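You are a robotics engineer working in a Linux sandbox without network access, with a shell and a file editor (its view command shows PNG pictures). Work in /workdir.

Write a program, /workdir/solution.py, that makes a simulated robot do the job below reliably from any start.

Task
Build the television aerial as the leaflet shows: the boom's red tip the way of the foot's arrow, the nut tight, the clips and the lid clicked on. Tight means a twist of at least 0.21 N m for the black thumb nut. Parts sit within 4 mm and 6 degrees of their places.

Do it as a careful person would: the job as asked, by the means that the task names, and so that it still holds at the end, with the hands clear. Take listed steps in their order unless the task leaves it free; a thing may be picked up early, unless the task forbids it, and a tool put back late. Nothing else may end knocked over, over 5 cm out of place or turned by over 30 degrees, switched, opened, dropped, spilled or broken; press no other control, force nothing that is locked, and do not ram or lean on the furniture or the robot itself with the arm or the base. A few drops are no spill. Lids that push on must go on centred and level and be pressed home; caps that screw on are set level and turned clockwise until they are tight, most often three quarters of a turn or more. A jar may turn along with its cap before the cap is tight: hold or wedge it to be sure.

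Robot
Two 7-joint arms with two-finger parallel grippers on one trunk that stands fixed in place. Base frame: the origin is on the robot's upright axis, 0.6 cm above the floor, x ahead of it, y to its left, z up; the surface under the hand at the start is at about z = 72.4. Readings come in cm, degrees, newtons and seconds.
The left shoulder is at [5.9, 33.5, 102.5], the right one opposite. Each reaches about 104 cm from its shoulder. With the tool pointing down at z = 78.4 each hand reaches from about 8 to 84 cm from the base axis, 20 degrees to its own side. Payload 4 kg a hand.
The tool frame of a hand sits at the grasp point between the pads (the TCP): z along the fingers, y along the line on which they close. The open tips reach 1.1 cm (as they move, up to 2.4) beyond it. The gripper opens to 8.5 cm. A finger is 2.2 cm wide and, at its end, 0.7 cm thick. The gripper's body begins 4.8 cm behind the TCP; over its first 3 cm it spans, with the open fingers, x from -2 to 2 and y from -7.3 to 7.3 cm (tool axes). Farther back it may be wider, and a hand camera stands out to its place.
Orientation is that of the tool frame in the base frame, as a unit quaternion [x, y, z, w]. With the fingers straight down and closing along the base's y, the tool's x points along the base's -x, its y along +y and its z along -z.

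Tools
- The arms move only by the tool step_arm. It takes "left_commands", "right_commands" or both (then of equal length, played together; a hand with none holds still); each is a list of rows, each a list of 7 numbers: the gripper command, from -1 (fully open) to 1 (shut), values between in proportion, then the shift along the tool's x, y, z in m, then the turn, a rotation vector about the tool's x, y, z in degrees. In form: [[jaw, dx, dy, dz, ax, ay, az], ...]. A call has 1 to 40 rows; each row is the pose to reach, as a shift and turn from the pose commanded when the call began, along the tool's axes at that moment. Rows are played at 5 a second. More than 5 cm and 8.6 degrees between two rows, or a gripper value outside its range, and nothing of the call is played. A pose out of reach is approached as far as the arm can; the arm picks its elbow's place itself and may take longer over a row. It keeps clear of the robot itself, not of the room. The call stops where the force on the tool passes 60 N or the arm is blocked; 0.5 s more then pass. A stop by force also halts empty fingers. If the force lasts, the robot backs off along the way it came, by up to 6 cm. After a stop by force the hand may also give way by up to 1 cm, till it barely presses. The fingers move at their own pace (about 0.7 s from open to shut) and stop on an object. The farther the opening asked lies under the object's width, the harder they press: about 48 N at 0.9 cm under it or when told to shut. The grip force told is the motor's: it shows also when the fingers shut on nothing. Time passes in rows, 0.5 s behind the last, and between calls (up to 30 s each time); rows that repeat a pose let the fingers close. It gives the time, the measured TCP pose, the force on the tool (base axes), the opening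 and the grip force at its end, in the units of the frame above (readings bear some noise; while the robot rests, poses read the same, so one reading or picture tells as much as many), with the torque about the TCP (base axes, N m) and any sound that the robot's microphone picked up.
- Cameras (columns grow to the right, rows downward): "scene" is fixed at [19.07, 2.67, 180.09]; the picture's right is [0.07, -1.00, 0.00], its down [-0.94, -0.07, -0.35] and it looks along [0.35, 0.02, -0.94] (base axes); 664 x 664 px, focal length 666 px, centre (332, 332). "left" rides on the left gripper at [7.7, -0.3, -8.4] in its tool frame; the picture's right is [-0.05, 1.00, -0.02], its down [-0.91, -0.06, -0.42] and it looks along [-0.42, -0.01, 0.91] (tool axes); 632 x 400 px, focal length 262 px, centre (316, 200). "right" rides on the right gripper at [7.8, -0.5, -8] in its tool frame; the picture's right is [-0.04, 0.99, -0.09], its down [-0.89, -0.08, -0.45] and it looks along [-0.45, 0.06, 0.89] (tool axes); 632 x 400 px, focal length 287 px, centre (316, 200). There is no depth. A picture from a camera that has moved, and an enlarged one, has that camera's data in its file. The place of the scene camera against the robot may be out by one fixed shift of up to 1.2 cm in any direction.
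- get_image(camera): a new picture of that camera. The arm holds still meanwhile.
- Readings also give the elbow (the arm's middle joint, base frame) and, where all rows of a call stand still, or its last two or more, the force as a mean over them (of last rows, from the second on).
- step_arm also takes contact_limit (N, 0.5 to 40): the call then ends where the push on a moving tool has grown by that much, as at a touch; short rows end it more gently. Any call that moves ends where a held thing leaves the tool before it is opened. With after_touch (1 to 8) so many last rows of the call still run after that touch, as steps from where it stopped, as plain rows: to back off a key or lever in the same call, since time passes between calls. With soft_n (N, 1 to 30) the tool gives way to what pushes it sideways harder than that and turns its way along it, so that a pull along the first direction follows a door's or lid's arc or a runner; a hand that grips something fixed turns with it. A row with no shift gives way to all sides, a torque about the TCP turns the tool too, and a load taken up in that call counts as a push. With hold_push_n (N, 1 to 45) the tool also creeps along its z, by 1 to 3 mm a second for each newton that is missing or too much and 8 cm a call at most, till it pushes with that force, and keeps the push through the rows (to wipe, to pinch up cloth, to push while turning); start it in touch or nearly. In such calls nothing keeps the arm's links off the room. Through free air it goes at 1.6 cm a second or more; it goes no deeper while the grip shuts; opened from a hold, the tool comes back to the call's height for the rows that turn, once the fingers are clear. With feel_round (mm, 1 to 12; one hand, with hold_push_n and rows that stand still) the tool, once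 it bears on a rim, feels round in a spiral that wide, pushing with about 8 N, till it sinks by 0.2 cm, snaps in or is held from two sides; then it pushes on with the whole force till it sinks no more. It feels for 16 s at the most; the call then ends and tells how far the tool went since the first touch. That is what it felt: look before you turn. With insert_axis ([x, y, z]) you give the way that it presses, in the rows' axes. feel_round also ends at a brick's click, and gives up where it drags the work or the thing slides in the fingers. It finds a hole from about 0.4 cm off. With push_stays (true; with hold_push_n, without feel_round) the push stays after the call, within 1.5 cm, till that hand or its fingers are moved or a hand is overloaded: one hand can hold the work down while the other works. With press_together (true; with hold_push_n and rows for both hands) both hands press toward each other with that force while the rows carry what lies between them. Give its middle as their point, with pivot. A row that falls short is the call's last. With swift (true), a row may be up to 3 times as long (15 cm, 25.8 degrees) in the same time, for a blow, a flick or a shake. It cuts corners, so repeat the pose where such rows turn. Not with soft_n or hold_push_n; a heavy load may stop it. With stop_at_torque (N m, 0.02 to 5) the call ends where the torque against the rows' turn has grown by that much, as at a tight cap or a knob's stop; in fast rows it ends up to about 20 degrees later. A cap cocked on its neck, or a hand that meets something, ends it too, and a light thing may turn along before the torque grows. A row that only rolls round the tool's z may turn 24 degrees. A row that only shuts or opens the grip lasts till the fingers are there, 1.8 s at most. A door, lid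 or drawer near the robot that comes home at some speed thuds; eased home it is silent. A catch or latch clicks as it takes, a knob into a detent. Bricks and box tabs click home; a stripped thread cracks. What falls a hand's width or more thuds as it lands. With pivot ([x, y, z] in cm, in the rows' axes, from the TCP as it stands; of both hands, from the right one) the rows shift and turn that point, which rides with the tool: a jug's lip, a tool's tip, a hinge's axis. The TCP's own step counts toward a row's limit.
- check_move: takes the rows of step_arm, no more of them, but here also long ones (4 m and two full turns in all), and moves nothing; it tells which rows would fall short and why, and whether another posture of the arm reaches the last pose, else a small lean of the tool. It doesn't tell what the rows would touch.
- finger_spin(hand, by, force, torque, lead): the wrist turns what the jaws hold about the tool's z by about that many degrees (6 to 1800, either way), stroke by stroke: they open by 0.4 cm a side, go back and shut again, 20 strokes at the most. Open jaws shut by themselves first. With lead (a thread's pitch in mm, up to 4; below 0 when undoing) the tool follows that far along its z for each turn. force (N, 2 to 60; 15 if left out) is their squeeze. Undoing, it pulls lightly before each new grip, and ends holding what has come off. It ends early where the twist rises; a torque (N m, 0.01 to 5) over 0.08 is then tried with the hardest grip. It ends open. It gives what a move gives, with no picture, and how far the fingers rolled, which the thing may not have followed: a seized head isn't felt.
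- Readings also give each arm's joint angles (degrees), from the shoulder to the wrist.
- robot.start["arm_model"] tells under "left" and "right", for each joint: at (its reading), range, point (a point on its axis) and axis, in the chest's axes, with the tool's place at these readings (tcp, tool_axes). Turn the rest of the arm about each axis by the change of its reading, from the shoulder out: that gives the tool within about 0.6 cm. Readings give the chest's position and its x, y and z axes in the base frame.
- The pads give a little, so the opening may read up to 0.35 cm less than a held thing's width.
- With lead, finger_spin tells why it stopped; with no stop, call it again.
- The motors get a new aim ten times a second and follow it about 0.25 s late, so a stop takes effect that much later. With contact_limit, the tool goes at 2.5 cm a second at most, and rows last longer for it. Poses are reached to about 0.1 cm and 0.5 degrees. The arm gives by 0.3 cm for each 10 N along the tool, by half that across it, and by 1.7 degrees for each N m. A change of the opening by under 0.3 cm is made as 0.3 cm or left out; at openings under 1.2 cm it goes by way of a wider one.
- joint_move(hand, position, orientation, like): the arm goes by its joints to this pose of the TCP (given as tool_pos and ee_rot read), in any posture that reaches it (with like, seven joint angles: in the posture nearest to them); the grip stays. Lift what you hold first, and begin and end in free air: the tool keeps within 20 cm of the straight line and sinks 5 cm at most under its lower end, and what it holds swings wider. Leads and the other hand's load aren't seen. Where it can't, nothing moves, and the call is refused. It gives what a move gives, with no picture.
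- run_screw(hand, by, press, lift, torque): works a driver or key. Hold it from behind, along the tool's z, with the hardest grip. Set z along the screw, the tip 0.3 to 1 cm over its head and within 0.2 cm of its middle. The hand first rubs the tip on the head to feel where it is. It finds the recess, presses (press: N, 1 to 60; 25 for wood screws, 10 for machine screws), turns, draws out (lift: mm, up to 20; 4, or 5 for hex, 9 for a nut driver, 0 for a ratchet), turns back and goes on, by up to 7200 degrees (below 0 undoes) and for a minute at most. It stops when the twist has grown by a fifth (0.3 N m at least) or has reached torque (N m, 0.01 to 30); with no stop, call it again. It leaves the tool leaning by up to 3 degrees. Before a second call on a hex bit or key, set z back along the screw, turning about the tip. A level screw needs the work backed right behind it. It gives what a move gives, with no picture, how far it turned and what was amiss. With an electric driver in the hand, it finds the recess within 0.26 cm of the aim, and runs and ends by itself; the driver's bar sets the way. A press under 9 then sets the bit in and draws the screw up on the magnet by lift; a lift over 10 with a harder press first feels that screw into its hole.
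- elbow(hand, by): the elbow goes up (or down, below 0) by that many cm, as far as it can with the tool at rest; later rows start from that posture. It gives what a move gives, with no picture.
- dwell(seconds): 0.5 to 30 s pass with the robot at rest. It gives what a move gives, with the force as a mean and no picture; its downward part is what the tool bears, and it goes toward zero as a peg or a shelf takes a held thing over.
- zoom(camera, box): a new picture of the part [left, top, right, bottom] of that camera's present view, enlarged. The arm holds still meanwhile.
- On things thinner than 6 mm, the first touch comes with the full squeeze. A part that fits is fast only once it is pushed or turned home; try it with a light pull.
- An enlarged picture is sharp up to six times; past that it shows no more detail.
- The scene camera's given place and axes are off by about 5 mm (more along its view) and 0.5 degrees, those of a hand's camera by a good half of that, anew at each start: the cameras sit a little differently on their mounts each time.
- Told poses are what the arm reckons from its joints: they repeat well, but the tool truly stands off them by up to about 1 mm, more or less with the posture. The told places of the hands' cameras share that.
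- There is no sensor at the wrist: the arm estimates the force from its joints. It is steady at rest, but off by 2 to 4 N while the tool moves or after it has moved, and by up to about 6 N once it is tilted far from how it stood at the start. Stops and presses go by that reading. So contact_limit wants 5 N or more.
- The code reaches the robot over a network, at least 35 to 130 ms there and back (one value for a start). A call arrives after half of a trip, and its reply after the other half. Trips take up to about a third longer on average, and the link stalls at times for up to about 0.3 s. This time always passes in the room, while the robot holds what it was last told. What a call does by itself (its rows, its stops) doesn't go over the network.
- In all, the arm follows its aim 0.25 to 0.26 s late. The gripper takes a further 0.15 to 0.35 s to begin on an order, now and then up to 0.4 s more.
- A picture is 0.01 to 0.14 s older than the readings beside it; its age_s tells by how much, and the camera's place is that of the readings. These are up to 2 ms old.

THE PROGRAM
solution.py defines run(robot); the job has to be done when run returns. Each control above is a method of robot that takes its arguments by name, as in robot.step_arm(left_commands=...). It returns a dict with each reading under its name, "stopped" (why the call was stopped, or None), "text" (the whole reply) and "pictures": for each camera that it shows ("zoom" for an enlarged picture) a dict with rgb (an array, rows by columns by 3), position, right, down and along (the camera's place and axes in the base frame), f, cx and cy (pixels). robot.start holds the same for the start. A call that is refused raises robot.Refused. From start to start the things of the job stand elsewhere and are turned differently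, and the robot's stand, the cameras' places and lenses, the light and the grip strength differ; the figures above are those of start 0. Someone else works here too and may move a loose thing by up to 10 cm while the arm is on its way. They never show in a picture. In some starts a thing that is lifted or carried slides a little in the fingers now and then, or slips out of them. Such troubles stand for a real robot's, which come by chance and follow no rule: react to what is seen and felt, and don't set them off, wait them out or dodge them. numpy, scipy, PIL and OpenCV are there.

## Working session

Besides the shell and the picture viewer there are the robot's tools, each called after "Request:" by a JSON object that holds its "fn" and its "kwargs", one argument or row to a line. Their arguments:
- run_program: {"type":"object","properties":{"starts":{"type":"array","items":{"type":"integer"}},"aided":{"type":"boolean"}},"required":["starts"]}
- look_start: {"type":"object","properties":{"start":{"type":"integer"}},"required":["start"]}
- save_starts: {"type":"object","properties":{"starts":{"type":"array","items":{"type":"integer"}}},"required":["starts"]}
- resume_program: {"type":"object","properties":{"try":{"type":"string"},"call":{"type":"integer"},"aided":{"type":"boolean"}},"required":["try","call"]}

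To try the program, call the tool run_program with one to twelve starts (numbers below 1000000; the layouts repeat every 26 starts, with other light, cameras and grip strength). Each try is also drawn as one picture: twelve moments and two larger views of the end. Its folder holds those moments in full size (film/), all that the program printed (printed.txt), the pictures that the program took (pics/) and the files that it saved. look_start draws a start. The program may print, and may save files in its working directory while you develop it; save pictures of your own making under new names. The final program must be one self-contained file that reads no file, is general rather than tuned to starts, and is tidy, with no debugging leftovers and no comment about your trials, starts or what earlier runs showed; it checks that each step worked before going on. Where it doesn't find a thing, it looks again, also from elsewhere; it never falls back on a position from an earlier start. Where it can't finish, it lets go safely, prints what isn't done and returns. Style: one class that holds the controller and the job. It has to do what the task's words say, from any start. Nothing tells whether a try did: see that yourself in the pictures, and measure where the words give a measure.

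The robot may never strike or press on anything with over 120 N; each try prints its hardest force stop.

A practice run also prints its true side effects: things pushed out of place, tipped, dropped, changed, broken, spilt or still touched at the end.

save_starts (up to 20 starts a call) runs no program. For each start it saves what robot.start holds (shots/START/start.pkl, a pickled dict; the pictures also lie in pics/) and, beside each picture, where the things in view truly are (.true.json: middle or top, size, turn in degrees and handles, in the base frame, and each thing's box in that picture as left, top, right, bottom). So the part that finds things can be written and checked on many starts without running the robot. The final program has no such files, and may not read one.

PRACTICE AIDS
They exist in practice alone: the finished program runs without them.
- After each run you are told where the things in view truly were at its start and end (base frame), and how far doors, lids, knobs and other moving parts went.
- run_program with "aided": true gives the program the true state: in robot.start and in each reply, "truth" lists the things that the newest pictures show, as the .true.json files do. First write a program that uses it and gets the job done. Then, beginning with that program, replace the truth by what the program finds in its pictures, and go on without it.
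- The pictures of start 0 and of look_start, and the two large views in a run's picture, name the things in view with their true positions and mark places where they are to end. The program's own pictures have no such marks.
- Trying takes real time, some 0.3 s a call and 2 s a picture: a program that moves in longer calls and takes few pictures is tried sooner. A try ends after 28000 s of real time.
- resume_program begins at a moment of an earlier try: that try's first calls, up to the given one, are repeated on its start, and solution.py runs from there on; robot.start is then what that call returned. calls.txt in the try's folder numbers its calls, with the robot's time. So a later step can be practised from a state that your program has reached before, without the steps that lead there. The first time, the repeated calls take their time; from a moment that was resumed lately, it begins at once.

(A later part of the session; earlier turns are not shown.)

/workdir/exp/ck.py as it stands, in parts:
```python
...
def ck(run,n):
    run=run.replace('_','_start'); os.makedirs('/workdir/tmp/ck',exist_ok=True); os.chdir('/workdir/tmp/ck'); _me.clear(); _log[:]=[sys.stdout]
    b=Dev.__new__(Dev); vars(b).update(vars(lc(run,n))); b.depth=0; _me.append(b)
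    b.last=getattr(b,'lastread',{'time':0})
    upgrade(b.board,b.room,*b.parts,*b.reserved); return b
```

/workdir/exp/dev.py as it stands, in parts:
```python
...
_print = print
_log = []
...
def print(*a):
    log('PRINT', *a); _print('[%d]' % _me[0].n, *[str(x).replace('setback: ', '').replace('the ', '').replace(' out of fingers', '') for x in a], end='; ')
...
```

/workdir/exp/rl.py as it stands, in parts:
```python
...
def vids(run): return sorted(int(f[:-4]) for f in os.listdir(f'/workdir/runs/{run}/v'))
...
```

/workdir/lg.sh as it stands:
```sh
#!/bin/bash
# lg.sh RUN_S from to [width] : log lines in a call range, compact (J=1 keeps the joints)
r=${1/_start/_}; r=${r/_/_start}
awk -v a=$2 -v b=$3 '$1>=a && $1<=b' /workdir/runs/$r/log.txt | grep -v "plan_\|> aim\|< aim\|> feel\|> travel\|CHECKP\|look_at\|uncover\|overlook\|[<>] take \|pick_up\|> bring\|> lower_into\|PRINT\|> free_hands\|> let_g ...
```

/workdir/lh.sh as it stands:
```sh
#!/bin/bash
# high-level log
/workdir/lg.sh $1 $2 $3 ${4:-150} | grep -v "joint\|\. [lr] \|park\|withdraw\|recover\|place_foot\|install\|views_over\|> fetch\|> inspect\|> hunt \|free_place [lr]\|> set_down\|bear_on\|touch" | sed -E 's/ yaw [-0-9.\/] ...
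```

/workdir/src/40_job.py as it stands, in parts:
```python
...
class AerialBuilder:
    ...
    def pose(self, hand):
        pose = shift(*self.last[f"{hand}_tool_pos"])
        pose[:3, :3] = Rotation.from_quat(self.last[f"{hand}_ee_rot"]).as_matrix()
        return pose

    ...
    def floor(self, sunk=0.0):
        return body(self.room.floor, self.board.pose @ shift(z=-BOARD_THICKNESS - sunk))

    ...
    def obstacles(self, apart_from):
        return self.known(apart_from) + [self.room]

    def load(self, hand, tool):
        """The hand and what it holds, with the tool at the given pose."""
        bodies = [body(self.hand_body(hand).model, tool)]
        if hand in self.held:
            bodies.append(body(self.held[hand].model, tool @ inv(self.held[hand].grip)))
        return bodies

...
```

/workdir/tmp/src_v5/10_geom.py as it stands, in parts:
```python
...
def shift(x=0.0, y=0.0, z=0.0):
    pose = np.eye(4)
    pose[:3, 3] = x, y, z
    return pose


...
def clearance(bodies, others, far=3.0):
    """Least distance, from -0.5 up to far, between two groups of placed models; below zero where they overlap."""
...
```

```bash
cd /workdir && cp -r src tmp/src_v6 && cat exp/nutleft.py && python3 exp/nutleft.py | tail -20; cat exp/dev.py | head -150
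```

```text
import glob,re,pickle,os
from rl import *
for d in sorted(glob.glob('/workdir/runs/0[23]*_start*/log.txt')):
    run=d.split('/')[3]; L=open(d).read().split('\n'); foot=held=None
    for i,l in enumerate(L):
        m=re.search(r'refit footP\((\S+) (\S+) (\S+) ',l)
        if m: foot=np.array(m.groups(),float)
        m=re.search(r'< bring \[\w+ nutP\((\S+) (\S+) (\S+) ',l)
        if m and 'touch' in L[i-1]+L[i-2]+L[i-3]:
            s=lc(run,max(int(f[:-4]) for f in os.listdir(f'/workdir/runs/{run}/c'))).scale; p=np.array(m.groups(),float)
            rolled=0; res='?'
            for k in L[i:i+60]:
                r=re.search(r'fingers rolled: ([\d.]+)',k)
                if r: rolled+=float(r[1])
                if '< tighten' in k: res=k.split()[4][0]; break
            print('%.2f %s %d %s'%(p[2]-foot[2]-7*s,res,rolled,run[1:3]+'_'+run[9:]))
0.78 F 2503 26_74
0.41 T 2142 26_76
0.48 T 2462 27_28
0.33 T 1920 27_29
0.57 T 2442 27_30
0.56 T 2388 27_31
0.37 T 1843 27_32
0.65 T 2392 27_33
0.59 T 2493 27_35
0.63 T 2621 29_36
0.39 T 2402 31_27
0.79 T 2606 32_37
0.33 T 1784 32_38
0.81 F 220 32_48
0.47 T 2122 32_50
0.40 T 2204 32_66
0.49 T 2171 32_75
0.49 T 2455 32_77
0.56 T 4123 32_85
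0.33 T 1781 32_86


# ======================================================================== DEV ONLY
import pickle, time, traceback, os, sys
np.set_printoptions(precision=2, suppress=True, linewidth=170)
KIND = {'aerial foot': 'foot', 'aerial boom': 'boom', 'green balun board': 'balun', 'black thumb nut': 'nut',
        'long reflector rod': 'reflector', 'folded dipole loop': 'dipole', 'grey dipole lid': 'lid',
        'blue director rod': 'blue', 'yellow director rod': 'yellow', 'orange director rod': 'orange'}
RESUME = None
STOP_AFTER = 99
_print = print
_log = []
_me = []
def log(*a):
    if not _log: _log.append(open('log.txt', 'w'))
    b = _me[0]
    _print('%4d %6.1f' % (b.n, b.last['time']), ' ' * b.depth + ' '.join(str(x) for x in a), file=_log[0], flush=True)
def print(*a):
    log('PRINT', *a); _print('[%d]' % _me[0].n, *[str(x).replace('setback: ', '').replace('the ', '').replace(' out of fingers', '') for x in a], end='; ')
def brief(x):
    if isinstance(x, np.ndarray) and x.shape == (4, 4):
        if x[2, 2] < -0.2:
            y, l = yaw_and_lean(x); return 'T(%.2f %.2f %.2f y%.0f l%.0f,%.0f)' % (*x[:3, 3], y, *l)
        return 'P(%.2f %.2f %.2f y%.1f t%.1f)' % (*x[:3, 3], wrap(heading(x[:3, 1]) - 90), tilt(x))
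    if isinstance(x, Step): return '%s@%g' % (x.kind, x.seat[0])
    if isinstance(x, SimpleNamespace): return (getattr(x, 'kind', '') + brief(x.pose)) if hasattr(x, 'pose') else 'view'
    if isinstance(x, (list, tuple)): return '[' + ' '.join(brief(y) for y in x[:4]) + ('..' if len(x) > 4 else '') + ']'
    if isinstance(x, (float, np.floating)): return '%.2f' % x
    if callable(x): return 'f'
    return str(x)
_fit = fit
_fits = []
def fit(pairs, pose, *a, **k):
    r = _fit(pairs, pose, *a, **k); _fits.append((pairs, pose, a, k, r)); del _fits[:-6]; return r
def slim(v):
    d = {k: x for k, x in vars(v).items() if k not in ('tone', 'coarse')}; return d
class Spy:
    def __init__(s, robot): s.r = robot; s.start = robot.start; s.Refused = robot.Refused
    def __getattr__(s, name):
        def f(**k):
            try: r = getattr(s.r, name)(**k)
            except s.Refused as e: log('REFUSED', name, e); raise
            _me[0].note(name, k, r); return r
        return f
class Dev(AerialBuilder):
    def __init__(s, robot):
        s.n = 0; s.depth = 0; s.nv = 0; s.truth = robot.start.get('truth'); _me.append(s); s.t0 = time.time()
        super().__init__(Spy(robot))
    def call(s, name, **k):
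        s.n += 1
        return super().call(name, **k)
    def note(s, name, k, r):
        s.last.update(r)
        if r.get('truth'): s.truth = r['truth']
        if name not in ('get_image', 'zoom'):
            for h in SIDE_OF:
                if k.get('hand') == h or h + '_commands' in k or name == 'dwell' and h == getattr(s, 'lasthand', None):
                    s.lasthand = h; l = s.last
                    extra = [x for x in r['text'].split('\n') if not x.startswith(('left', 'right', 'chest', 'time', 'stopped', 'stops so'))]
                    log('.', name[:5], h[0], len(k.get(h + '_commands', [])), {a: b for a, b in k.items() if 'comm' not in a and a != 'hand' and name != 'joint_move'} or '',
                        brief(s.pose(h)), 'F', l[h + '_contact_force'], 'Tz', l[h + '_torque'][2], 'w', l[h + '_width'], 'g', l[h + '_grasp_force'],
                        'J', [round(j) for j in l[h + '_joint angles']], 'tw%.0f' % posture(s.arms[h], s.pose(h)).twist,
                        'E', [round(j) for j in l[h + '_elbow']], 'STOP ' + r['stopped'].replace('stopped in ', '').replace('the force on the tool changed by as much as was asked', 'touch').split('; the commanded')[0] if r['stopped'] else '', extra or '')
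        return r
    def view(s, hand, picture):
        v = super().view(hand, picture); s.nv += 1; v.id = s.n; v.tool = s.pose(hand); v.truth = s.truth; v.width = s.width(hand)
        os.makedirs('v', exist_ok=True)
        pickle.dump({**slim(v), 'png': cv2.imencode('.png', np.rint(picture['rgb']).astype('u1'))[1]}, open('v/%d.pkl' % s.n, 'wb'))
        return v
    def err(s, thing):
        if not s.truth: return ''
        m = thing.model; c = carry(thing.pose, (m.points.min(0) + m.points.max(0)) / 2)
        T = [t for t in s.truth if KIND.get(t['name']) == thing.kind]
        if not T: return 'no truth'
        t = min(T, key=lambda t: np.linalg.norm(t['centre'] - c))
        return 'ERR %s yaw %.1f/%s tilt %.1f/%s z %s' % (c - t['centre'], wrap(heading(thing.pose[:3, 1]) - 90), t['yaw'], tilt(thing.pose), t['tilt'], t['foot_top_z'])
    def keep(s, tag, k=1):
        os.makedirs('f', exist_ok=True)
        F = [([(m, v.id, v.screens) for m, v in p], pose, a, kw, r) for p, pose, a, kw, r in _fits[-k:]]
        pickle.dump(F, open('f/%d_%s.pkl' % (s.n, tag), 'wb'))
        return ' '.join('sc %.2f n%d mv %s %.1f' % (r.score, r.count, r.pose[:3, 3] - pose[:3, 3], np.linalg.norm(turn_of(inv(pose) @ r.pose))) for _, pose, _, _, r in F)
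    def refit(s, thing, views, *a, **k):
        r = super().refit(thing, views, *a, **k); log('refit', brief(thing), r, s.keep(thing.kind), s.err(thing)); return r
    def inspect(s, hand, part):
        global close_fit
        inner = close_fit
        def logged(*a):
            _fits.clear(); r = inner(*a); t = SimpleNamespace(kind=part.kind, model=part.model, pose=r.pose)
            log('refit', brief(t), 'sc %.2f' % r.score, s.err(t), s.keep('close', len(_fits))); return r
        close_fit = logged
        try: return super().inspect(hand, part)
        finally: close_fit = inner
    def refit_held(s, hand, *a):
        t = s.held[hand]
        try: return super().refit_held(hand, *a)
        finally: log('refit_held', brief(t), s.keep('held', 2), s.err(t))
    def refit_aerial(s, *a, **k):
        try: return super().refit_aerial(*a, **k)
        finally: log('refit_aerial', s.keep('aerial'), [s.err(t) for t in s.built()][:2][-1:])
    def find(s, part, views, **k):
        t = time.process_time(); r = super().find(part, views, **k)
        log('find', part.kind, [v.id for v in views], k.get('height'), *([brief(part), s.err(part)] if r else ['NONE']), 'cpu %.0f' % (time.process_time() - t)); return r
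    def checkpoint(s, tag):
        os.makedirs('c', exist_ok=True); s.lastread = {k: v for k, v in s.last.items() if k != 'pictures'}
        pickle.dump({k: v for k, v in vars(s).items() if k not in ('robot', 'last', 'depth', 't0')}, open('c/%d.pkl' % s.n, 'wb')); log('CHECKPOINT', tag)
    def persist(s, action, *a):
        s.stage = getattr(s, 'stage', -1) + 1
        if s.stage < s.skip: return True
        if s.stage > (s.skip if STOP_AFTER is None else STOP_AFTER): raise SystemExit
        s.checkpoint(s.stage); return super().persist(action, *a)
    skip = 0
def traced(name):
    inner = getattr(Dev, name)
    def f(s, *a, **k):
        log('>', name, *map(brief, a)); s.depth += 1; t = time.process_time()
        try: r = inner(s, *a, **k)
        except Exception as e:
            if not hasattr(e, 'seen'):
                e.seen = 1; log('RAISE', e); s.checkpoint('err')
                if not isinstance(e, RuntimeError): log(traceback.format_exc()); _print('BUG', repr(e))
            raise
        finally: s.depth -= 1
        if r is not None and name not in ('survey',): log('<', name, brief(r), 'cpu %.1f' % (time.process_time() - t))
        return r
    setattr(Dev, name, f)
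for _n in vars(AerialBuilder):
    if _n not in ('__init__ call pose width push play follow jaws floor hand_body obstacles load lifted view zoom sharp_view add of_kind missing '
                  'refit refit_held refit_aerial room_for building_room seat_effort seat_for meetings seat_of persist close_views forget '
                  'past_others joints over_boom back_off lift park built part known lose swing route find move_aerial meeting_for sits top_of feel aim').split() and callable(getattr(AerialBuilder, _n)) and not _n.startswith('__'):
        traced(_n)
def run(robot):
    b = Dev(robot)
    if RESUME:
        vars(b).update(min((pickle.load(open('/workdir/runs/%s/c/%s.pkl' % tuple(p.replace('_', '_start').split(':')), 'rb')) for p in RESUME.split()), key=lambda c: abs(c['lastread']['time'] - robot.start['time']))); b.skip = b.stage; b.stage = -1
        b.truth = robot.start.get('truth')
        for p in b.parts: p.doubted = getattr(p, 'doubted', getattr(p, 'hunted', False))
    try: b.build()
    except SystemExit: pass
    except Exception: log(traceback.format_exc()); _print(traceback.format_exc()[-250:])
    b.checkpoint('end')
    _print('end: stage', getattr(b, 'stage', -1), 'calls', b.n, 't', b.last['time'], 'cpu %.0f' % time.process_time(), 'MB', __import__('resource').getrusage(0).ru_maxrss // 1024)
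```

```bash
cd /workdir && ./lh.sh 032_38 640 760 170 | head -70
```

```text
640 > hand_over right P(41.24 19.81 78.47 y83.6 t0.3)
644 refit_held orangeP(55.79 -5.53 80.72 y90.4 t45.7) sc 0.82 n225
644 > close_on left orangeP(55.79 -5.53 80.72 y90.4 t45.7) 39 1.60
650 < hand_over left
650 < fetch left cpu 1.3
650 > seat left orange@17.6
652 DROP orangeP(41.80 16.70 86.83 y83.8 t5.2)
654 RAISE the orange slipped out of the fingers
674 find orange [662,668,674] None orangeP(43.28 12.89 73.52 y80.8 t90.3) ERR [-0.19 0.07 0.01] cpu 2
679 refit orangeP(43.23 12.78 73.32 y80.5 t89.8) sc 0.90 ERR [-0.22 -0.05 -0.17] sc 0.90 n270
679 > close_on right orangeP(43.23 12.78 73.32 y80.5 t89.8) 10509 1.50
683 > hand_over right P(41.24 19.81 78.47 y83.6 t0.3)
683 RAISE no free way for the right hand
684 < free_place P(61.13 -4.70 74.32 y-5.0 t90.0)
694 refit orangeP(60.91 -4.07 74.64 y-2.1 t90.1) sc 0.50 ERR [0.1 1.47 0.33] sc 0.43 n272
694 RAISE the orange isnt where it was
713 find orange [701,707,713] None orangeP(60.86 -5.65 74.16 y-1.8 t85.1) ERR [ 0.05 -0.1 -0.01] cpu 1
716 refit orangeP(60.81 -5.67 74.32 y-2.0 t88.3) sc 0.82 ERR [ 0. -0.12 0.06] sc 0.82 n254
719 refit orangeP(60.82 -5.65 74.36 y-2.0 t88.3) sc 0.83 ERR [ 0.01 -0.1 0.1 ] sc 0.83 n286
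719 > close_on right orangeP(60.82 -5.65 74.36 y-2.0 t88.3) 10501 1.50
723 > hand_over right P(41.24 19.81 78.47 y83.6 t0.3)
727 refit_held orangeP(55.67 -5.49 80.62 y90.2 t46.4) sc 0.79 n218
727 > close_on left orangeP(55.67 -5.49 80.62 y90.2 t46.4) 39 1.60
733 < hand_over left
733 < fetch left cpu 1.1
733 > seat left orange@17.6
738 refit_held orangeP(41.24 19.81 81.10 y83.3 t0.9) sc 0.87 n184
738 refit_aerial sc 0.31 n877
738 RAISE the foot has been moved
739 > hunt_aerial
760 < free_place P(64.01 28.17 73.53 y89.5 t0.0)
```

```bash
cd /workdir && ./lg.sh 032_38 650 700 200 | head -50; ./lh.sh 032_38 760 900 150 | head -40; ls runs/032_start38 runs/032_start38/film; cat exp/rl.py
```

```text
650 . joint r 0 T(61.99 -28.97 104.08 y-0 l0,0) F [-0.8,1.6,-0.1] w 2.56 g 0.0 
650 < hand_over left
650 < fetch left cpu 1.3
650 > seat left orange@17.6
651 . joint l 0 T(55.80 -2.59 91.63 y0 l-1,-46) F [-0.4,-0.5,-1.3] w 1.58 g 43.1 
652 . joint l 0 T(41.94 17.05 91.05 y-6 l-2,-5) F [-0.6,-0.2,-1.1] w 1.58 g 43.1 
652 DROP orangeP(41.80 16.70 86.83 y83.8 t5.2)
653 . l 4 T(41.37 19.30 91.46 y-6 l-2,-5) F [-0.4,0.5,-1.3] w 2.41 g 0.1 
654 . l 2 T(41.36 19.29 91.47 y-6 l-2,-5) F [-0.4,0.6,-1.4] w 0.0 g 34.8 
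654 RAISE the orange slipped out of the fingers
654 > recover
654 > withdraw
655 . l 5 T(41.63 19.69 96.45 y-6 l-2,-5) F [0.3,-0.4,0.0] w 0.0 g 35.2 
655 > hunt orangeP(41.23 18.93 87.25 y83.9 t5.3)
655 > views_over [41.23 18.93 87.25]
656 . joint l 0 T(40.25 11.85 103.55 y-0 l14,0) F [0.4,0.1,-1.5] w 0.0 g 34.5 
657 . l 2 T(40.23 11.97 103.52 y-0 l14,0) F [-1.1,0.8,-1.3] w 8.5 g 0.0 
663 . joint l 0 T(32.21 18.93 103.50 y-0 l13,0) F [0.5,1.6,-1.8] w 8.5 g 0.0 
669 . joint l 0 T(40.27 26.98 103.47 y0 l14,-0) F [-0.1,1.0,-1.9] w 8.5 g 0.1 
674 < views_over [view view view]
674 find orange [662,668,674] None orangeP(43.28 12.89 73.52 y80.8 t90.3) ERR [-0.19 0.07 0.01] yaw 80.8/-98.0 tilt 90.3/90 z [72.7,74.3] cpu 2
674 > install orange@17.6
674 > place_foot
674 > fetch orange P(41.24 19.81 78.47 y83.6 t0.3)
675 . joint l 0 T(40.00 42.01 103.02 y0 l0,0) F [0.5,0.4,-1.8] w 8.5 g 0.1 
676 . joint r 0 T(50.08 14.29 81.71 y-9 l-14,2) F [0.4,2.1,-1.0] w 2.56 g 0.1 
676 > inspect right orangeP(43.28 12.89 73.52 y80.8 t90.3)
677 . r 2 T(50.13 14.26 81.75 y-9 l-14,2) F [-1.0,1.4,-0.2] w 8.53 g 0.1 
679 refit orangeP(43.23 12.78 73.32 y80.5 t89.8) sc 0.90 ERR [-0.22 -0.05 -0.17] yaw 80.5/-98.0 tilt 89.8/90 z [72.7,74.3] sc 0.90 n270 mv [-0.05 -0.11 -0.19] 1.1
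679 > close_on right orangeP(43.23 12.78 73.32 y80.5 t89.8) 10509 1.50
680 . r 2 T(50.12 14.26 81.75 y-9 l-14,2) F [-0.7,1.4,-0.1] w 2.23 g 0.1 
681 . r 18 {6.0} T(48.39 14.36 75.26 y-9 l-13,2) F [-1.0,2.4,0.7] w 2.23 g 0.2 
682 . r 2 T(48.46 14.25 75.27 y-9 l-13,2) F [-1.1,2.5,0.6] w 0.76 g 42.2 
683 . r 11 {10.0} T(48.35 14.17 79.08 y-9 l-13,2) F [-0.1,2.3,0.4] w 0.76 g 43.0 
683 > hand_over right P(41.24 19.81 78.47 y83.6 t0.3)
683 RAISE no free way for the right hand
683 > recover
683 > withdraw
684 . r 5 T(48.36 14.29 82.14 y-10 l-12,2) F [-0.3,1.9,-5.6] w 0.76 g 42.5 
684 > set_down right
684 > free_place right
684 < free_place P(61.13 -4.70 74.32 y-5.0 t90.0)
685 . joint r 0 T(49.12 13.89 85.15 y-9 l-12,2) F [-2.4,-0.2,-13.9] w 0.76 g 42.9 
686 . joint r 0 T(63.03 -9.77 82.08 y-95 l1,12) F [-0.7,1.1,-0.2] w 0.76 g 42.9 
687 . joint r 0 T(63.10 -9.70 78.92 y-95 l1,12) F [-0.5,-0.2,2.2] w 0.76 g 43.2 
688 . r 10 {6.0} T(63.06 -10.01 78.21 y-95 l1,12) F [-0.7,1.0,-1.4] w 0.76 g 42.4 STOP row 5: touch 
689 . r 2 T(63.02 -9.83 78.27 y-95 l1,12) F [-0.4,1.5,-1.1] w 1.91 g 0.1 
690 . r 6 T(62.93 -11.15 84.69 y-95 l1,12) F [0.1,1.3,-0.4] w 1.91 g 0.1 
690 > install orange@17.6
690 > place_foot
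760 < free_place P(64.01 28.17 73.53 y89.5 t0.0)
768 refit orangeP(63.97 28.12 73.48 y89.5 t0.3) sc 0.84 ERR [-0.12 -0.09 -0.03] sc 0.84 n240
768 > close_on left orangeP(63.97 28.12 73.48 y89.5 t0.3) 39 1.50
772 < fetch left
772 > seat left orange@17.6
776 refit_held orangeP(41.17 19.79 81.37 y83.4 t1.5) sc 0.87 n180
776 refit_aerial sc 0.31 n895
776 RAISE the foot has been moved
777 > hunt_aerial
797 < free_place P(64.01 28.17 73.53 y89.8 t0.0)
805 refit orangeP(64.02 28.12 73.47 y90.2 t0.2) sc 0.84 ERR [-0.08 -0.08 -0.04] sc 0.84 n238
805 > close_on left orangeP(64.02 28.12 73.47 y90.2 t0.2) 39 1.50
809 < fetch left
809 > seat left orange@17.6
813 refit_held orangeP(41.16 19.78 81.35 y83.4 t1.5) sc 0.86 n180
813 refit_aerial sc 0.32 n852
813 RAISE the foot has been moved
814 > hunt_aerial
834 < free_place P(64.01 28.17 73.53 y89.9 t0.0)
842 refit orangeP(64.03 28.24 73.46 y89.9 t0.4) sc 0.84 ERR [-0.16 -0.07 -0.05] sc 0.84 n246
842 > close_on left orangeP(64.03 28.24 73.46 y89.9 t0.4) 39 1.50
846 < fetch left
846 > seat left orange@17.6
850 refit_held orangeP(41.19 19.81 81.36 y83.6 t1.4) sc 0.86 n180
850 refit_aerial sc 0.31 n885
850 RAISE the foot has been moved
851 > hunt_aerial
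871 < free_place P(64.01 28.17 73.53 y89.6 t0.0)
879 refit orangeP(64.09 28.14 73.50 y90.1 t0.0) sc 0.82 ERR [-0.11 -0.06 -0. ] sc 0.82 n240
879 > close_on left orangeP(64.09 28.14 73.50 y90.1 t0.0) 39 1.50
883 < fetch left
883 > seat left orange@17.6
887 refit_held orangeP(41.17 19.76 81.34 y83.4 t1.3) sc 0.85 n177
887 refit_aerial sc 0.32 n888
887 RAISE the foot has been moved
888 > hunt_aerial
runs/032_start38:
c
calls.txt
f
film
film.png
log.txt
pics
printed.txt
solution.py
v

runs/032_start38/film:
00_0s.png
01_44s.png
02_105s.png
03_147s.png
04_214s.png
05_436s.png
06_601s.png
07_822s.png
08_1129s.png
09_1319s.png
10_1569s.png
11_1747s.png
"""helpers to look at what a dev run kept"""
from lib import *
import os
def lv(run,i):
    d=pickle.load(open(f'/workdir/runs/{run}/v/{i}.pkl','rb')); rgb=cv2.imdecode(d.pop('png'),1)
    v=make_view(dict(rgb=rgb,f=d['f'],cx=d['centre'][0]+.5,cy=d['centre'][1]+.5),d['hand'],d['camera'],d['screens'])
    for k in ('id','tool','truth','width'): setattr(v,k,d[k])
    v.rgb=rgb; return v
def lf(run,name):
    out=[]
    for p,pose,a,kw,r in pickle.load(open(f'/workdir/runs/{run}/f/{name}.pkl','rb')):
        pairs=[]
        for m,i,sc in p: v=lv(run,i); v.screens=sc; pairs.append((m,v))
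        out.append(SimpleNamespace(pairs=pairs,pose=pose,a=a,kw=kw,r=r))
    return out
def lc(run,n): return SimpleNamespace(**pickle.load(open(f'/workdir/runs/{run}/c/{n}.pkl','rb')))
def vids(run): return sorted(int(f[:-4]) for f in os.listdir(f'/workdir/runs/{run}/v'))
if __name__=='__main__':
    ims=[]
    for arg in sys.argv[1:]:
        run,name=arg.split(':'); run=run.replace('_','_start')
        if name.isdigit(): ims.append(cv2.resize(lv(run,name).rgb,(632,400),interpolation=cv2.INTER_AREA)); continue
        f=lf(run,name)[-1]
        for m,v in f.pairs: ims.append(cv2.resize(draw(v,[(m,f.r.pose)]),(632,400),interpolation=cv2.INTER_AREA))
    save(ims,2)
```

```bash
cd /workdir && ./lg.sh 032_38 738 760 200 | head; cd exp && python3 -c "
from rl import *
print([v for v in vids('032_start38') if 650<v<800])
" && python3 rl.py 032_38:662 032_38:674 032_38:745 032_38:757
```

```text
738 refit_held orangeP(41.24 19.81 81.10 y83.3 t0.9) sc 0.87 n184 mv [ 0.04 -0.03 -0.25] 0.8 sc 0.86 n182 mv [-0.03 -0.02 -0.33] 1.2 ERR [-0.04 -0. -0.01] yaw 83.3/84.0 tilt 0.9/0 z [81.1,84.1]
738 refit_aerial sc 0.31 n877 mv [-0.07 -0.6 -0.05] 0.5 [ERR [-3.79 3.05 -0.23] yaw 83.6/57.0 tilt 0.3/0 z [78.2,80.1]]
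738 RAISE the foot has been moved
738 > recover
738 > withdraw
739 . l 5 T(41.25 19.79 88.53 y-6 l-0,-0) F [2.0,-0.1,-2.1] w 1.58 g 42.5 
739 > hunt_aerial
739 > views_over [39.27 2.25 78.03]
740 . joint l 0 T(39.98 42.03 103.02 y-0 l-0,0) F [0.9,-0.7,-2.8] w 1.58 g 42.7 
741 . joint r 0 T(38.22 -4.71 103.53 y0 l14,-0) F [0.7,1.2,-0.1] w 2.52 g 0.0 
[662, 668, 674, 678, 679, 693, 694, 701, 707, 713, 715, 716, 718, 719, 726, 727, 737, 738, 747, 753, 759, 767, 768, 775, 776, 784, 790, 796]Traceback (most recent call last):
  File "/workdir/exp/rl.py", line 22, in <module>
    if name.isdigit(): ims.append(cv2.resize(lv(run,name).rgb,(632,400),interpolation=cv2.INTER_AREA)); continue
                                             ~~^^^^^^^^^^
  File "/workdir/exp/rl.py", line 5, in lv
    d=pickle.load(open(f'/workdir/runs/{run}/v/{i}.pkl','rb')); rgb=cv2.imdecode(d.pop('png'),1)
                  ~~~~^^^^^^^^^^^^^^^^^^^^^^^^^^^^^^^^^^^^^^^
FileNotFoundError: [Errno 2] No such file or directory: '/workdir/runs/032_start38/v/745.pkl'
```

```bash
cd /workdir/exp && python3 rl.py 032_38:662 032_38:747 032_38:753 032_38:759
```

```text
(no output)
```

View /workdir/tmp/a.png

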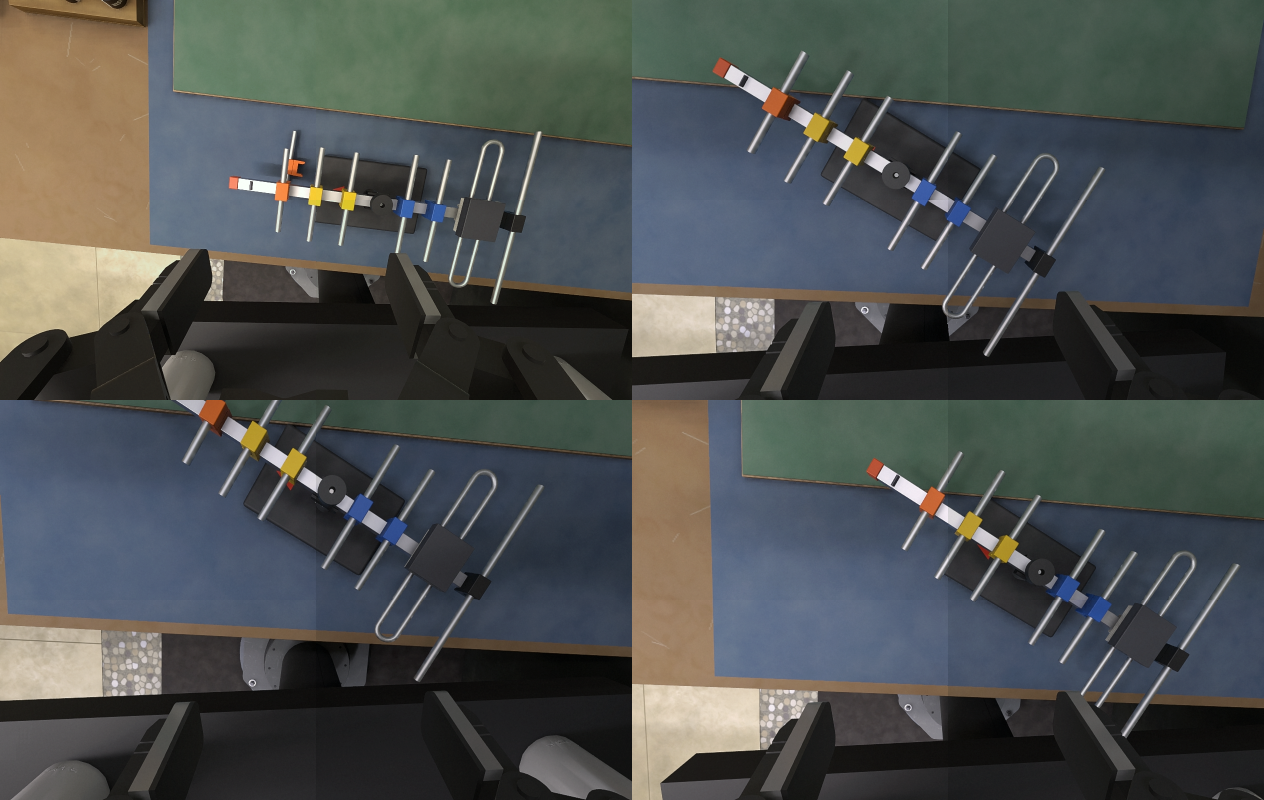

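```bash
cd /workdir && cat exp/srch.py exp/lib.py; cat src/20_vision.py; sed -n '/^def make_model/,/^def arm_of/p' src/10_geom.py | head -120
```

```text
"""srch.py run:checkpoint:kind:views : fits of a hunt"""
from ck import *
from ck import _print,_log
import lib
L,F=lib.leads,lib.fit; cur=[]; out=[]
def leads2(*a,**k):
    for likely,small in L(*a,**k): cur[:]=[m for m,_ in likely]; yield likely,small
def fit2(pairs,pose,*a,**k):
    f=F(pairs,pose,*a,**k); m=cur.pop(0); out.append((m+f.score,m,f.score,f.count,brief(f.pose))); return f
lib.leads,lib.fit=leads2,fit2
for a in sys.argv[1:]:
    run,n,kind,ids=a.split(':'); b=ck(run,int(n)); V=[lv(run.replace('_','_start'),i) for i in ids.split(',')]; _log[:]=[open('/dev/null','w')]
    part=next(p for p in b.parts if p.kind==kind and not p.built and not p.known); out.clear()
    b.views_over=lambda p:V; b.survey=lambda *a:[]; b.checkpoint=lambda *a:0
    try: b.hunt(part); _print(a,brief(part))
    except RuntimeError: _print(a,'NONE')
    for o in sorted(out)[::-1][:9]: _print('  %.2f = %.2f + %.2f n%d %s'%o)
import glob,time
from data import *
for f in sorted(glob.glob('/workdir/src/*.py')): exec(compile(open(f).read(),f,'exec'))
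np.set_printoptions(precision=2,suppress=True,linewidth=170)
def cam_of(p):
    T=np.eye(4); T[:3,:3]=Rotation.from_matrix(np.c_[p['right'],p['down'],p['along']]).as_matrix(); T[:3,3]=p['position']; return T
def tool_of(p):
    T=np.eye(4); T[:3,3],T[:3,:3]=p['pose']; return T
def view_of(p,C=np.eye(4),screen=True):
    v=make_view(p,p['hand'],cam_of(p)@C,[body(hand_model(round(p['width'],1),False),tool_of(p))] if screen else []); v.rgb=p['rgb']; return v
def draw(v,items,k=1,crop=None):
    im=cv2.resize(v.rgb if hasattr(v,'rgb') else np.clip(np.exp(v.tone)-25,0,255).astype('u1'),None,fx=k,fy=k,interpolation=cv2.INTER_CUBIC); A=[]
    for m,T in items:
        P=outline(m,T,v)[0]
        for u in (project(v,P)+.5)*k-.5: cv2.circle(im,(int(u[0]*16),int(u[1]*16)),16,(255,0,255),-1,cv2.LINE_AA,4); A.append(u)
    if crop and A:
        c=(np.min(A,0)+np.max(A,0))/2; x=int(np.clip(c[0]-crop[0]/2,0,max(0,im.shape[1]-crop[0]))); y=int(np.clip(c[1]-crop[1]/2,0,max(0,im.shape[0]-crop[1]))); im=im[y:y+crop[1],x:x+crop[0]]
    return im
def calib(d,h):
    ps=[p for p in d['pics'] if p['tag']=='fingers' and p['hand']==h]
    pairs=[(pad_model(p['width']),view_of(p,screen=False)) for p in ps]
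    T=tool_of(ps[1]); r=fit(pairs,T,.3,.3,pivot=carry(inv(T),pairs[0][1].eye))
    cam=pairs[1][1].camera
    return inv(cam)@T@inv(r.pose)@cam,r,pairs
def upgrade(*things):
    for t in things:
        for m in (getattr(t,'model',None),getattr(t,'floor',None)):
            if m is not None and not hasattr(m,'low'): m.low,m.high=m.points.min(0),m.points.max(0); m.middle=(m.low+m.high)/2
_up=upgrade
def upgrade(*things):
    _up(*things)
    for t in things:
        if hasattr(t,'hunted'): t.doubted=t.hunted
# ---------------------------------------------------------------- fitting models to pictures

PROFILE_STEP = 0.02
TONE_STEP = np.float32(1e-4)  # pictures are kept as 16-bit logarithms, so that contrast doesn't depend on the light


def make_view(picture, hand, camera, screens):
    """A picture with its camera's pose and the placed models that may stand in the way."""
    tone = cv2.GaussianBlur(np.log1p(picture["rgb"] / np.float32(25)), (0, 0), 0.8)
    return SimpleNamespace(tone=(tone / TONE_STEP).astype(np.uint16), camera=camera, eye=camera[:3, 3],
                           f=picture["f"], centre=np.array([picture["cx"], picture["cy"]]) - 0.5,
                           hand=hand, screens=screens, coarse=None)


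def screened(view, bodies):
    return SimpleNamespace(**{**vars(view), "screens": view.screens + list(bodies)})


def project(view, points):
    local = (points - view.eye) @ view.camera[:3, :3]
    return view.centre + view.f * local[..., :2] / np.maximum(local[..., 2:], 0.1)


def in_sight(view, points):
    pixels = project(view, points)
    seen = ((pixels > 3) & (pixels < np.array(view.tone.shape[1::-1]) - 4)).all(1)
    for screen in view.screens:
        back = inv(screen.pose)
        seen[seen] = ~hidden(screen.model, carry(back, points[seen]), carry(back, view.eye), 0.0)
    return seen


def tone_at(view, points):
    return TONE_STEP * cv2.remap(view.tone, project(view, points).astype(np.float32), None, cv2.INTER_LINEAR,
                                 borderMode=cv2.BORDER_REPLICATE)


def outline(model, pose, view):
    """The model's edge points that the view shows, with their tangents and normals."""
    eye = carry(inv(pose), view.eye)
    across = np.cross(model.tangents, unit(eye - model.points))
    normals = unit(across)
    points = model.points + normals * model.radii[:, None]
    seen = (np.linalg.norm(across, axis=1) > 0.3) & ~hidden(model, points, eye)
    points = carry(pose, points)
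    seen[seen] = in_sight(view, points[seen])
    return points[seen], model.tangents[seen] @ pose[:3, :3].T, normals[seen] @ pose[:3, :3].T


def edge_profiles(view, points, tangents, normals, reach):
    """For each point, how much like a sharp edge (0 to 1) the picture is along its normal."""
    pixel = np.linalg.norm(points - view.eye, axis=1).mean() / view.f
    steps = round(reach / PROFILE_STEP)
    line = points[:, None] + normals[:, None] * (np.arange(-steps, steps + 1) * PROFILE_STEP)[:, None]
    tone = np.mean([tone_at(view, line + t * tangents[:, None]) for t in (-0.1, -0.03, 0.03, 0.1)], 0)
    width = max(pixel / PROFILE_STEP, 1.2)
    slope = np.linalg.norm(ndimage.gaussian_filter1d(tone, 0.7 * width, axis=1, order=1), axis=2) * width
    around = ndimage.gaussian_filter1d(slope, 2.5 * width, axis=1)
    return np.maximum(slope - around, 0) / (0.5 * slope + 0.008)


def fit(pairs, pose, slack, swing, pivot=(0, 0, 0), ray=(0, 0, 0), stretch=0.0, axes=np.eye(3)):
    """Moves a model onto the edges of the pictures.

    pairs are (model, view); slack (cm) and swing (degrees, about the pivot) tell for each of the axes
    how far the pose may be off, ray is a further doubt along one line and stretch the doubt in size.
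    Gives the pose, the change of size and a score: the share of the edges that were found.
    """
    chance = np.random.default_rng(0)
    doubt = np.diag(np.r_[np.ones(3) * slack, np.radians(np.ones(3) * swing), stretch + 1e-5] ** 2)
    for block in (doubt[:3, :3], doubt[3:6, 3:6]):
        block[:] = axes @ block @ axes.T
    doubt[:3, :3] += np.outer(ray, ray)
    stiffness, moved = inv(doubt), np.zeros(7)
    for reach, blurs in ((1.2, (0.14, 0.1, 0.07)), (0.6, (0.07, 0.05)), (0.4, ()), (0.4, ())):
        centre, sized = carry(pose, pivot), pose @ np.diag([*np.ones(3) + moved[6], 1])
        profiles, effects = [], []
        for model, view in pairs:
            points, tangents, normals = outline(model, sized, view)
            if len(points) > 5:
                profiles.append(edge_profiles(view, points, tangents, normals, reach))
                effects.append(np.c_[normals, np.cross(points - centre, normals),
                                     ((points - pose[:3, 3]) * normals).sum(1)])
        if not profiles:
            return SimpleNamespace(pose=pose, growth=1.0, score=0.0, count=0)
        profiles, effects = np.vstack(profiles), np.vstack(effects)
        offsets = np.linspace(-reach, reach, profiles.shape[1])
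        step, spread = np.zeros(7), doubt * (1.0 if reach > 1 else 0.15)
        for blur in blurs:
            soft = ndimage.gaussian_filter1d(ndimage.maximum_filter1d(
                profiles, 1 + 2 * round(blur / PROFILE_STEP / 2), axis=1), blur / PROFILE_STEP / 2, axis=1)
            soft[:, [0, -1]] = 0
            for _ in range(2):
                tries = np.vstack([step, chance.multivariate_normal(step, spread, 500)])
                cells = np.clip((tries @ effects.T + reach) / PROFILE_STEP + 0.5, 0, len(offsets) - 1)
                merit = soft[np.arange(len(soft)), cells.astype(int)].mean(1)
                merit -= 0.002 * ((tries + moved) @ stiffness * (tries + moved)).sum(1)
                best = tries[np.argsort(-merit)[:30]]
                step = best[0]
                spread = 0.6 * (best - step).T @ (best - step) / len(best) + 0.03 * spread
        for window in (0.06, 0.05, 0.04, 0.04, 0.04, 0.04):
            miss = offsets - (effects @ step)[:, None]
            pull = profiles ** 2 * np.exp(-0.5 * (miss / window) ** 2)
            weights = pull.max(1) / 0.08 ** 2
            wanted = (pull * miss).sum(1) / (pull.sum(1) + 1e-9)
            step = step + np.linalg.solve(effects.T * weights @ effects + stiffness,
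                                          effects.T @ (weights * wanted) - stiffness @ (moved + step))
        moved += step
        pose = shift(*(centre + step[:3])) @ turn(*np.degrees(step[3:6])) @ shift(*-centre) @ pose
    score = np.minimum(np.sqrt(pull.max(1)) / 0.6, 1).sum() / (len(pull) + 15)
    return SimpleNamespace(pose=pose, growth=1 + moved[6], score=score, count=len(pull))


def make_model(solids, lines=(), scale=1.0, pitch=0.3):
    """Solids, with points along their edges, their outlines and the lines drawn on them."""
    frames = np.reshape([solid[0] for solid in solids], (-1, 4, 4))
    halves = np.reshape([solid[1] for solid in solids], (-1, 3))
    model = SimpleNamespace(frames=frames, halves=halves, tubes=np.array([solid[2] for solid in solids], bool))
    rows = []

    def sample(a, b, radius=0.0):
        length = np.linalg.norm(b - a)
        count = max(1, round(length / (pitch * max(1.0, length / 3) ** 0.6)))
        points = a + np.outer((np.arange(count) + 0.5) / count, b - a)
        return np.c_[points, np.tile([*unit(b - a), radius], (count, 1))]

    lines = [np.array(line, float) for line in lines]
    for pose, half, is_tube in solids:
        if is_tube:
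            ends = carry(pose, [-half[2] * UP, half[2] * UP])
            rows += [sample(*ends, half[0]), sample(*ends, -half[0])]
            for z in (-half[2], half[2]):
                rim = ring(0, 0, z, half[0])
                if distance(model, carry(pose, np.multiply(rim, [0.7, 0.7, 1.03]))).min() > 0:
                    lines.append(carry(pose, rim))
            continue
        for axis, u, v in itertools.product(range(3), (-1, 1), (-1, 1)):
            edge = sample(*carry(pose, half * np.roll([[-1, u, v], [1, u, v]], axis, 1)))
            probes = np.roll([[0, -u, v], [0, u, v], [0, u, -v]], axis, 1) @ pose[:3, :3].T
            filled = sum(distance(model, edge[:, :3] + 0.01 * p) < 0 for p in probes)
            rows.append(edge[filled % 2 == 0])
    rows += [sample(a, b) for line in lines for a, b in zip(line, line[1:])]
    rows = np.vstack(rows)
    model.points, model.tangents, model.radii = rows[:, :3] * scale, rows[:, 3:6], rows[:, 6] * scale
    model.low, model.high = model.points.min(0), model.points.max(0)
    model.middle = (model.low + model.high) / 2
    frames[:, :3, 3] *= scale
    halves *= scale
    return model


def joined(things, frame):
    """One model of several placed ones, in the given frame."""
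    models, poses = [thing.model for thing in things], [inv(frame) @ thing.pose for thing in things]
    return SimpleNamespace(
        frames=np.vstack([pose @ model.frames for model, pose in zip(models, poses)]),
        points=np.vstack([carry(pose, model.points) for model, pose in zip(models, poses)]),
        tangents=np.vstack([model.tangents @ pose[:3, :3].T for model, pose in zip(models, poses)]),
        **{name: np.concatenate([vars(model)[name] for model in models]) for name in ("halves", "tubes", "radii")})


def body(model, pose):
    return SimpleNamespace(model=model, pose=pose)


def clearance(bodies, others, far=3.0):
    """Least distance, from -0.5 up to far, between two groups of placed models; below zero where they overlap."""
    least = far
    for pair in sorted(itertools.product(bodies, others), key=lambda pair: apart(pair[0].pose, pair[1].pose)):
        for solid, probe in (pair, pair[::-1]):
            points, reach = carry(inv(solid.pose) @ probe.pose, probe.model.points), max(least, 0) + 1.5
            near = ((points > solid.model.low - reach) & (points < solid.model.high + reach)).all(1)
            if near.any():
                least = min(least, (distance(solid.model, points[near]) - thickness(probe.model)[near]).min())
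            if least < -0.5:
                return -0.5
    return least


def thickness(model):
    """Wires are probed by their axes, stout cylinders by their rims."""
    return np.where(np.abs(model.radii) < 0.5, np.abs(model.radii), 0.0)


def depth_in(bodies, points):
    """How deep the deepest of the points lies in one of the placed models."""
    return -min((distance(one.model, carry(inv(one.pose), points)).min() for one in bodies), default=0.0)
```

```bash
cd /workdir/exp && cat ck.py && cat > t1.py <<'EOF'
from ck import *
from ck import _print,_log
b=ck('032_38',683); _log[:]=[open('/dev/null','w')]
hand='right'; arm=b.arms[hand]
others=b.obstacles(b.held[hand])+[b.board,b.floor()]
tool=b.pose(hand)
for dz in (0,-1,-2,-3):
  for step in [(0,0,0),(2,0,0),(4,0,0),(8,0,0),(12,0,0),(16,0,0),(0,4,0),(0,8,0),(0,12,0),(0,16,0)]:
    L=b.load(hand,shift(*step)@shift(z=dz)@tool)
    _print(dz,step,[(getattr(o,'kind','-'),i,round(clearance([l],[o]),2)) for i,l in enumerate(L) for o in others if clearance([l],[o])<1.5])
EOF
OMP_NUM_THREADS=1 python3 t1.py
```

```text
"""a Dev object from a checkpoint: ck('018_11',154, hand poses from log)"""
from rl import *
exec(compile(open('/workdir/exp/dev.py').read(),'dev','exec'))
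def ck(run,n):
    run=run.replace('_','_start'); os.makedirs('/workdir/tmp/ck',exist_ok=True); os.chdir('/workdir/tmp/ck'); _me.clear(); _log[:]=[sys.stdout]
    b=Dev.__new__(Dev); vars(b).update(vars(lc(run,n))); b.depth=0; _me.append(b)
    b.last=getattr(b,'lastread',{'time':0})
    upgrade(b.board,b.room,*b.parts,*b.reserved); return b
0 (0, 0, 0) [('yellow', 0, np.float64(0.14)), ('orange', 0, np.float64(0.44)), ('boom', 1, np.float64(0.48)), ('orange', 1, np.float64(0.72))]
0 (2, 0, 0) [('boom', 1, np.float64(0.44)), ('orange', 1, np.float64(0.99))]
0 (4, 0, 0) [('boom', 1, np.float64(0.67)), ('orange', 1, np.float64(0.98))]
0 (8, 0, 0) []
0 (12, 0, 0) []
0 (16, 0, 0) []
0 (0, 4, 0) [('orange', 0, np.float64(-0.22)), ('boom', 1, np.float64(0.32)), ('orange', 1, np.float64(1.02))]
0 (0, 8, 0) [('boom', 1, np.float64(0.03))]
0 (0, 12, 0) []
0 (0, 16, 0) []
-1 (0, 0, 0) [('yellow', 0, np.float64(0.13)), ('orange', 0, np.float64(0.66)), ('boom', 1, np.float64(1.31))]
-1 (2, 0, 0) [('boom', 1, np.float64(1.44))]
-1 (4, 0, 0) []
-1 (8, 0, 0) []
-1 (12, 0, 0) []
-1 (16, 0, 0) []
-1 (0, 4, 0) [('orange', 0, np.float64(0.0)), ('boom', 1, np.float64(1.11))]
-1 (0, 8, 0) [('boom', 1, np.float64(1.03))]
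-1 (0, 12, 0) []
-1 (0, 16, 0) []
-2 (0, 0, 0) [('yellow', 0, np.float64(0.14)), ('orange', 0, np.float64(0.88))]
-2 (2, 0, 0) []
-2 (4, 0, 0) [('-', 0, np.float64(0.93)), ('-', 1, np.float64(1.16))]
-2 (8, 0, 0) [('-', 0, np.float64(0.93)), ('-', 1, np.float64(0.79))]
-2 (12, 0, 0) [('-', 0, np.float64(0.93)), ('-', 1, np.float64(0.78))]
-2 (16, 0, 0) [('-', 0, np.float64(0.93)), ('-', 1, np.float64(0.78))]
-2 (0, 4, 0) [('orange', 0, np.float64(0.23))]
-2 (0, 8, 0) [('orange', 0, np.float64(1.42))]
-2 (0, 12, 0) []
-2 (0, 16, 0) []
-3 (0, 0, 0) [('yellow', 0, np.float64(0.26)), ('orange', 0, np.float64(1.1)), ('-', 0, np.float64(0.73)), ('-', 1, np.float64(0.58))]
-3 (2, 0, 0) [('-', 0, np.float64(0.73)), ('-', 1, np.float64(0.58))]
-3 (4, 0, 0) [('-', 0, np.float64(-0.07)), ('-', 0, np.float64(0.73)), ('-', 1, np.float64(0.16)), ('-', 1, np.float64(0.58))]
-3 (8, 0, 0) [('-', 0, np.float64(-0.07)), ('-', 0, np.float64(0.73)), ('-', 1, np.float64(0.04)), ('-', 1, np.float64(0.58))]
-3 (12, 0, 0) [('-', 0, np.float64(-0.07)), ('-', 0, np.float64(0.73)), ('-', 1, np.float64(-0.22)), ('-', 1, np.float64(0.58))]
-3 (16, 0, 0) [('-', 0, np.float64(-0.07)), ('-', 0, np.float64(0.73)), ('-', 1, np.float64(-0.22)), ('-', 1, np.float64(0.58))]
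-3 (0, 4, 0) [('yellow', 0, np.float64(1.38)), ('orange', 0, np.float64(0.45)), ('-', 0, np.float64(0.73)), ('-', 1, np.float64(0.58))]
-3 (0, 8, 0) [('orange', 0, np.float64(0.93)), ('-', 0, np.float64(0.73)), ('-', 1, np.float64(0.58))]
-3 (0, 12, 0) [('-', 0, np.float64(0.73)), ('-', 1, np.float64(0.58))]
-3 (0, 16, 0) [('-', 0, np.float64(0.73)), ('-', 1, np.float64(0.58))]
```

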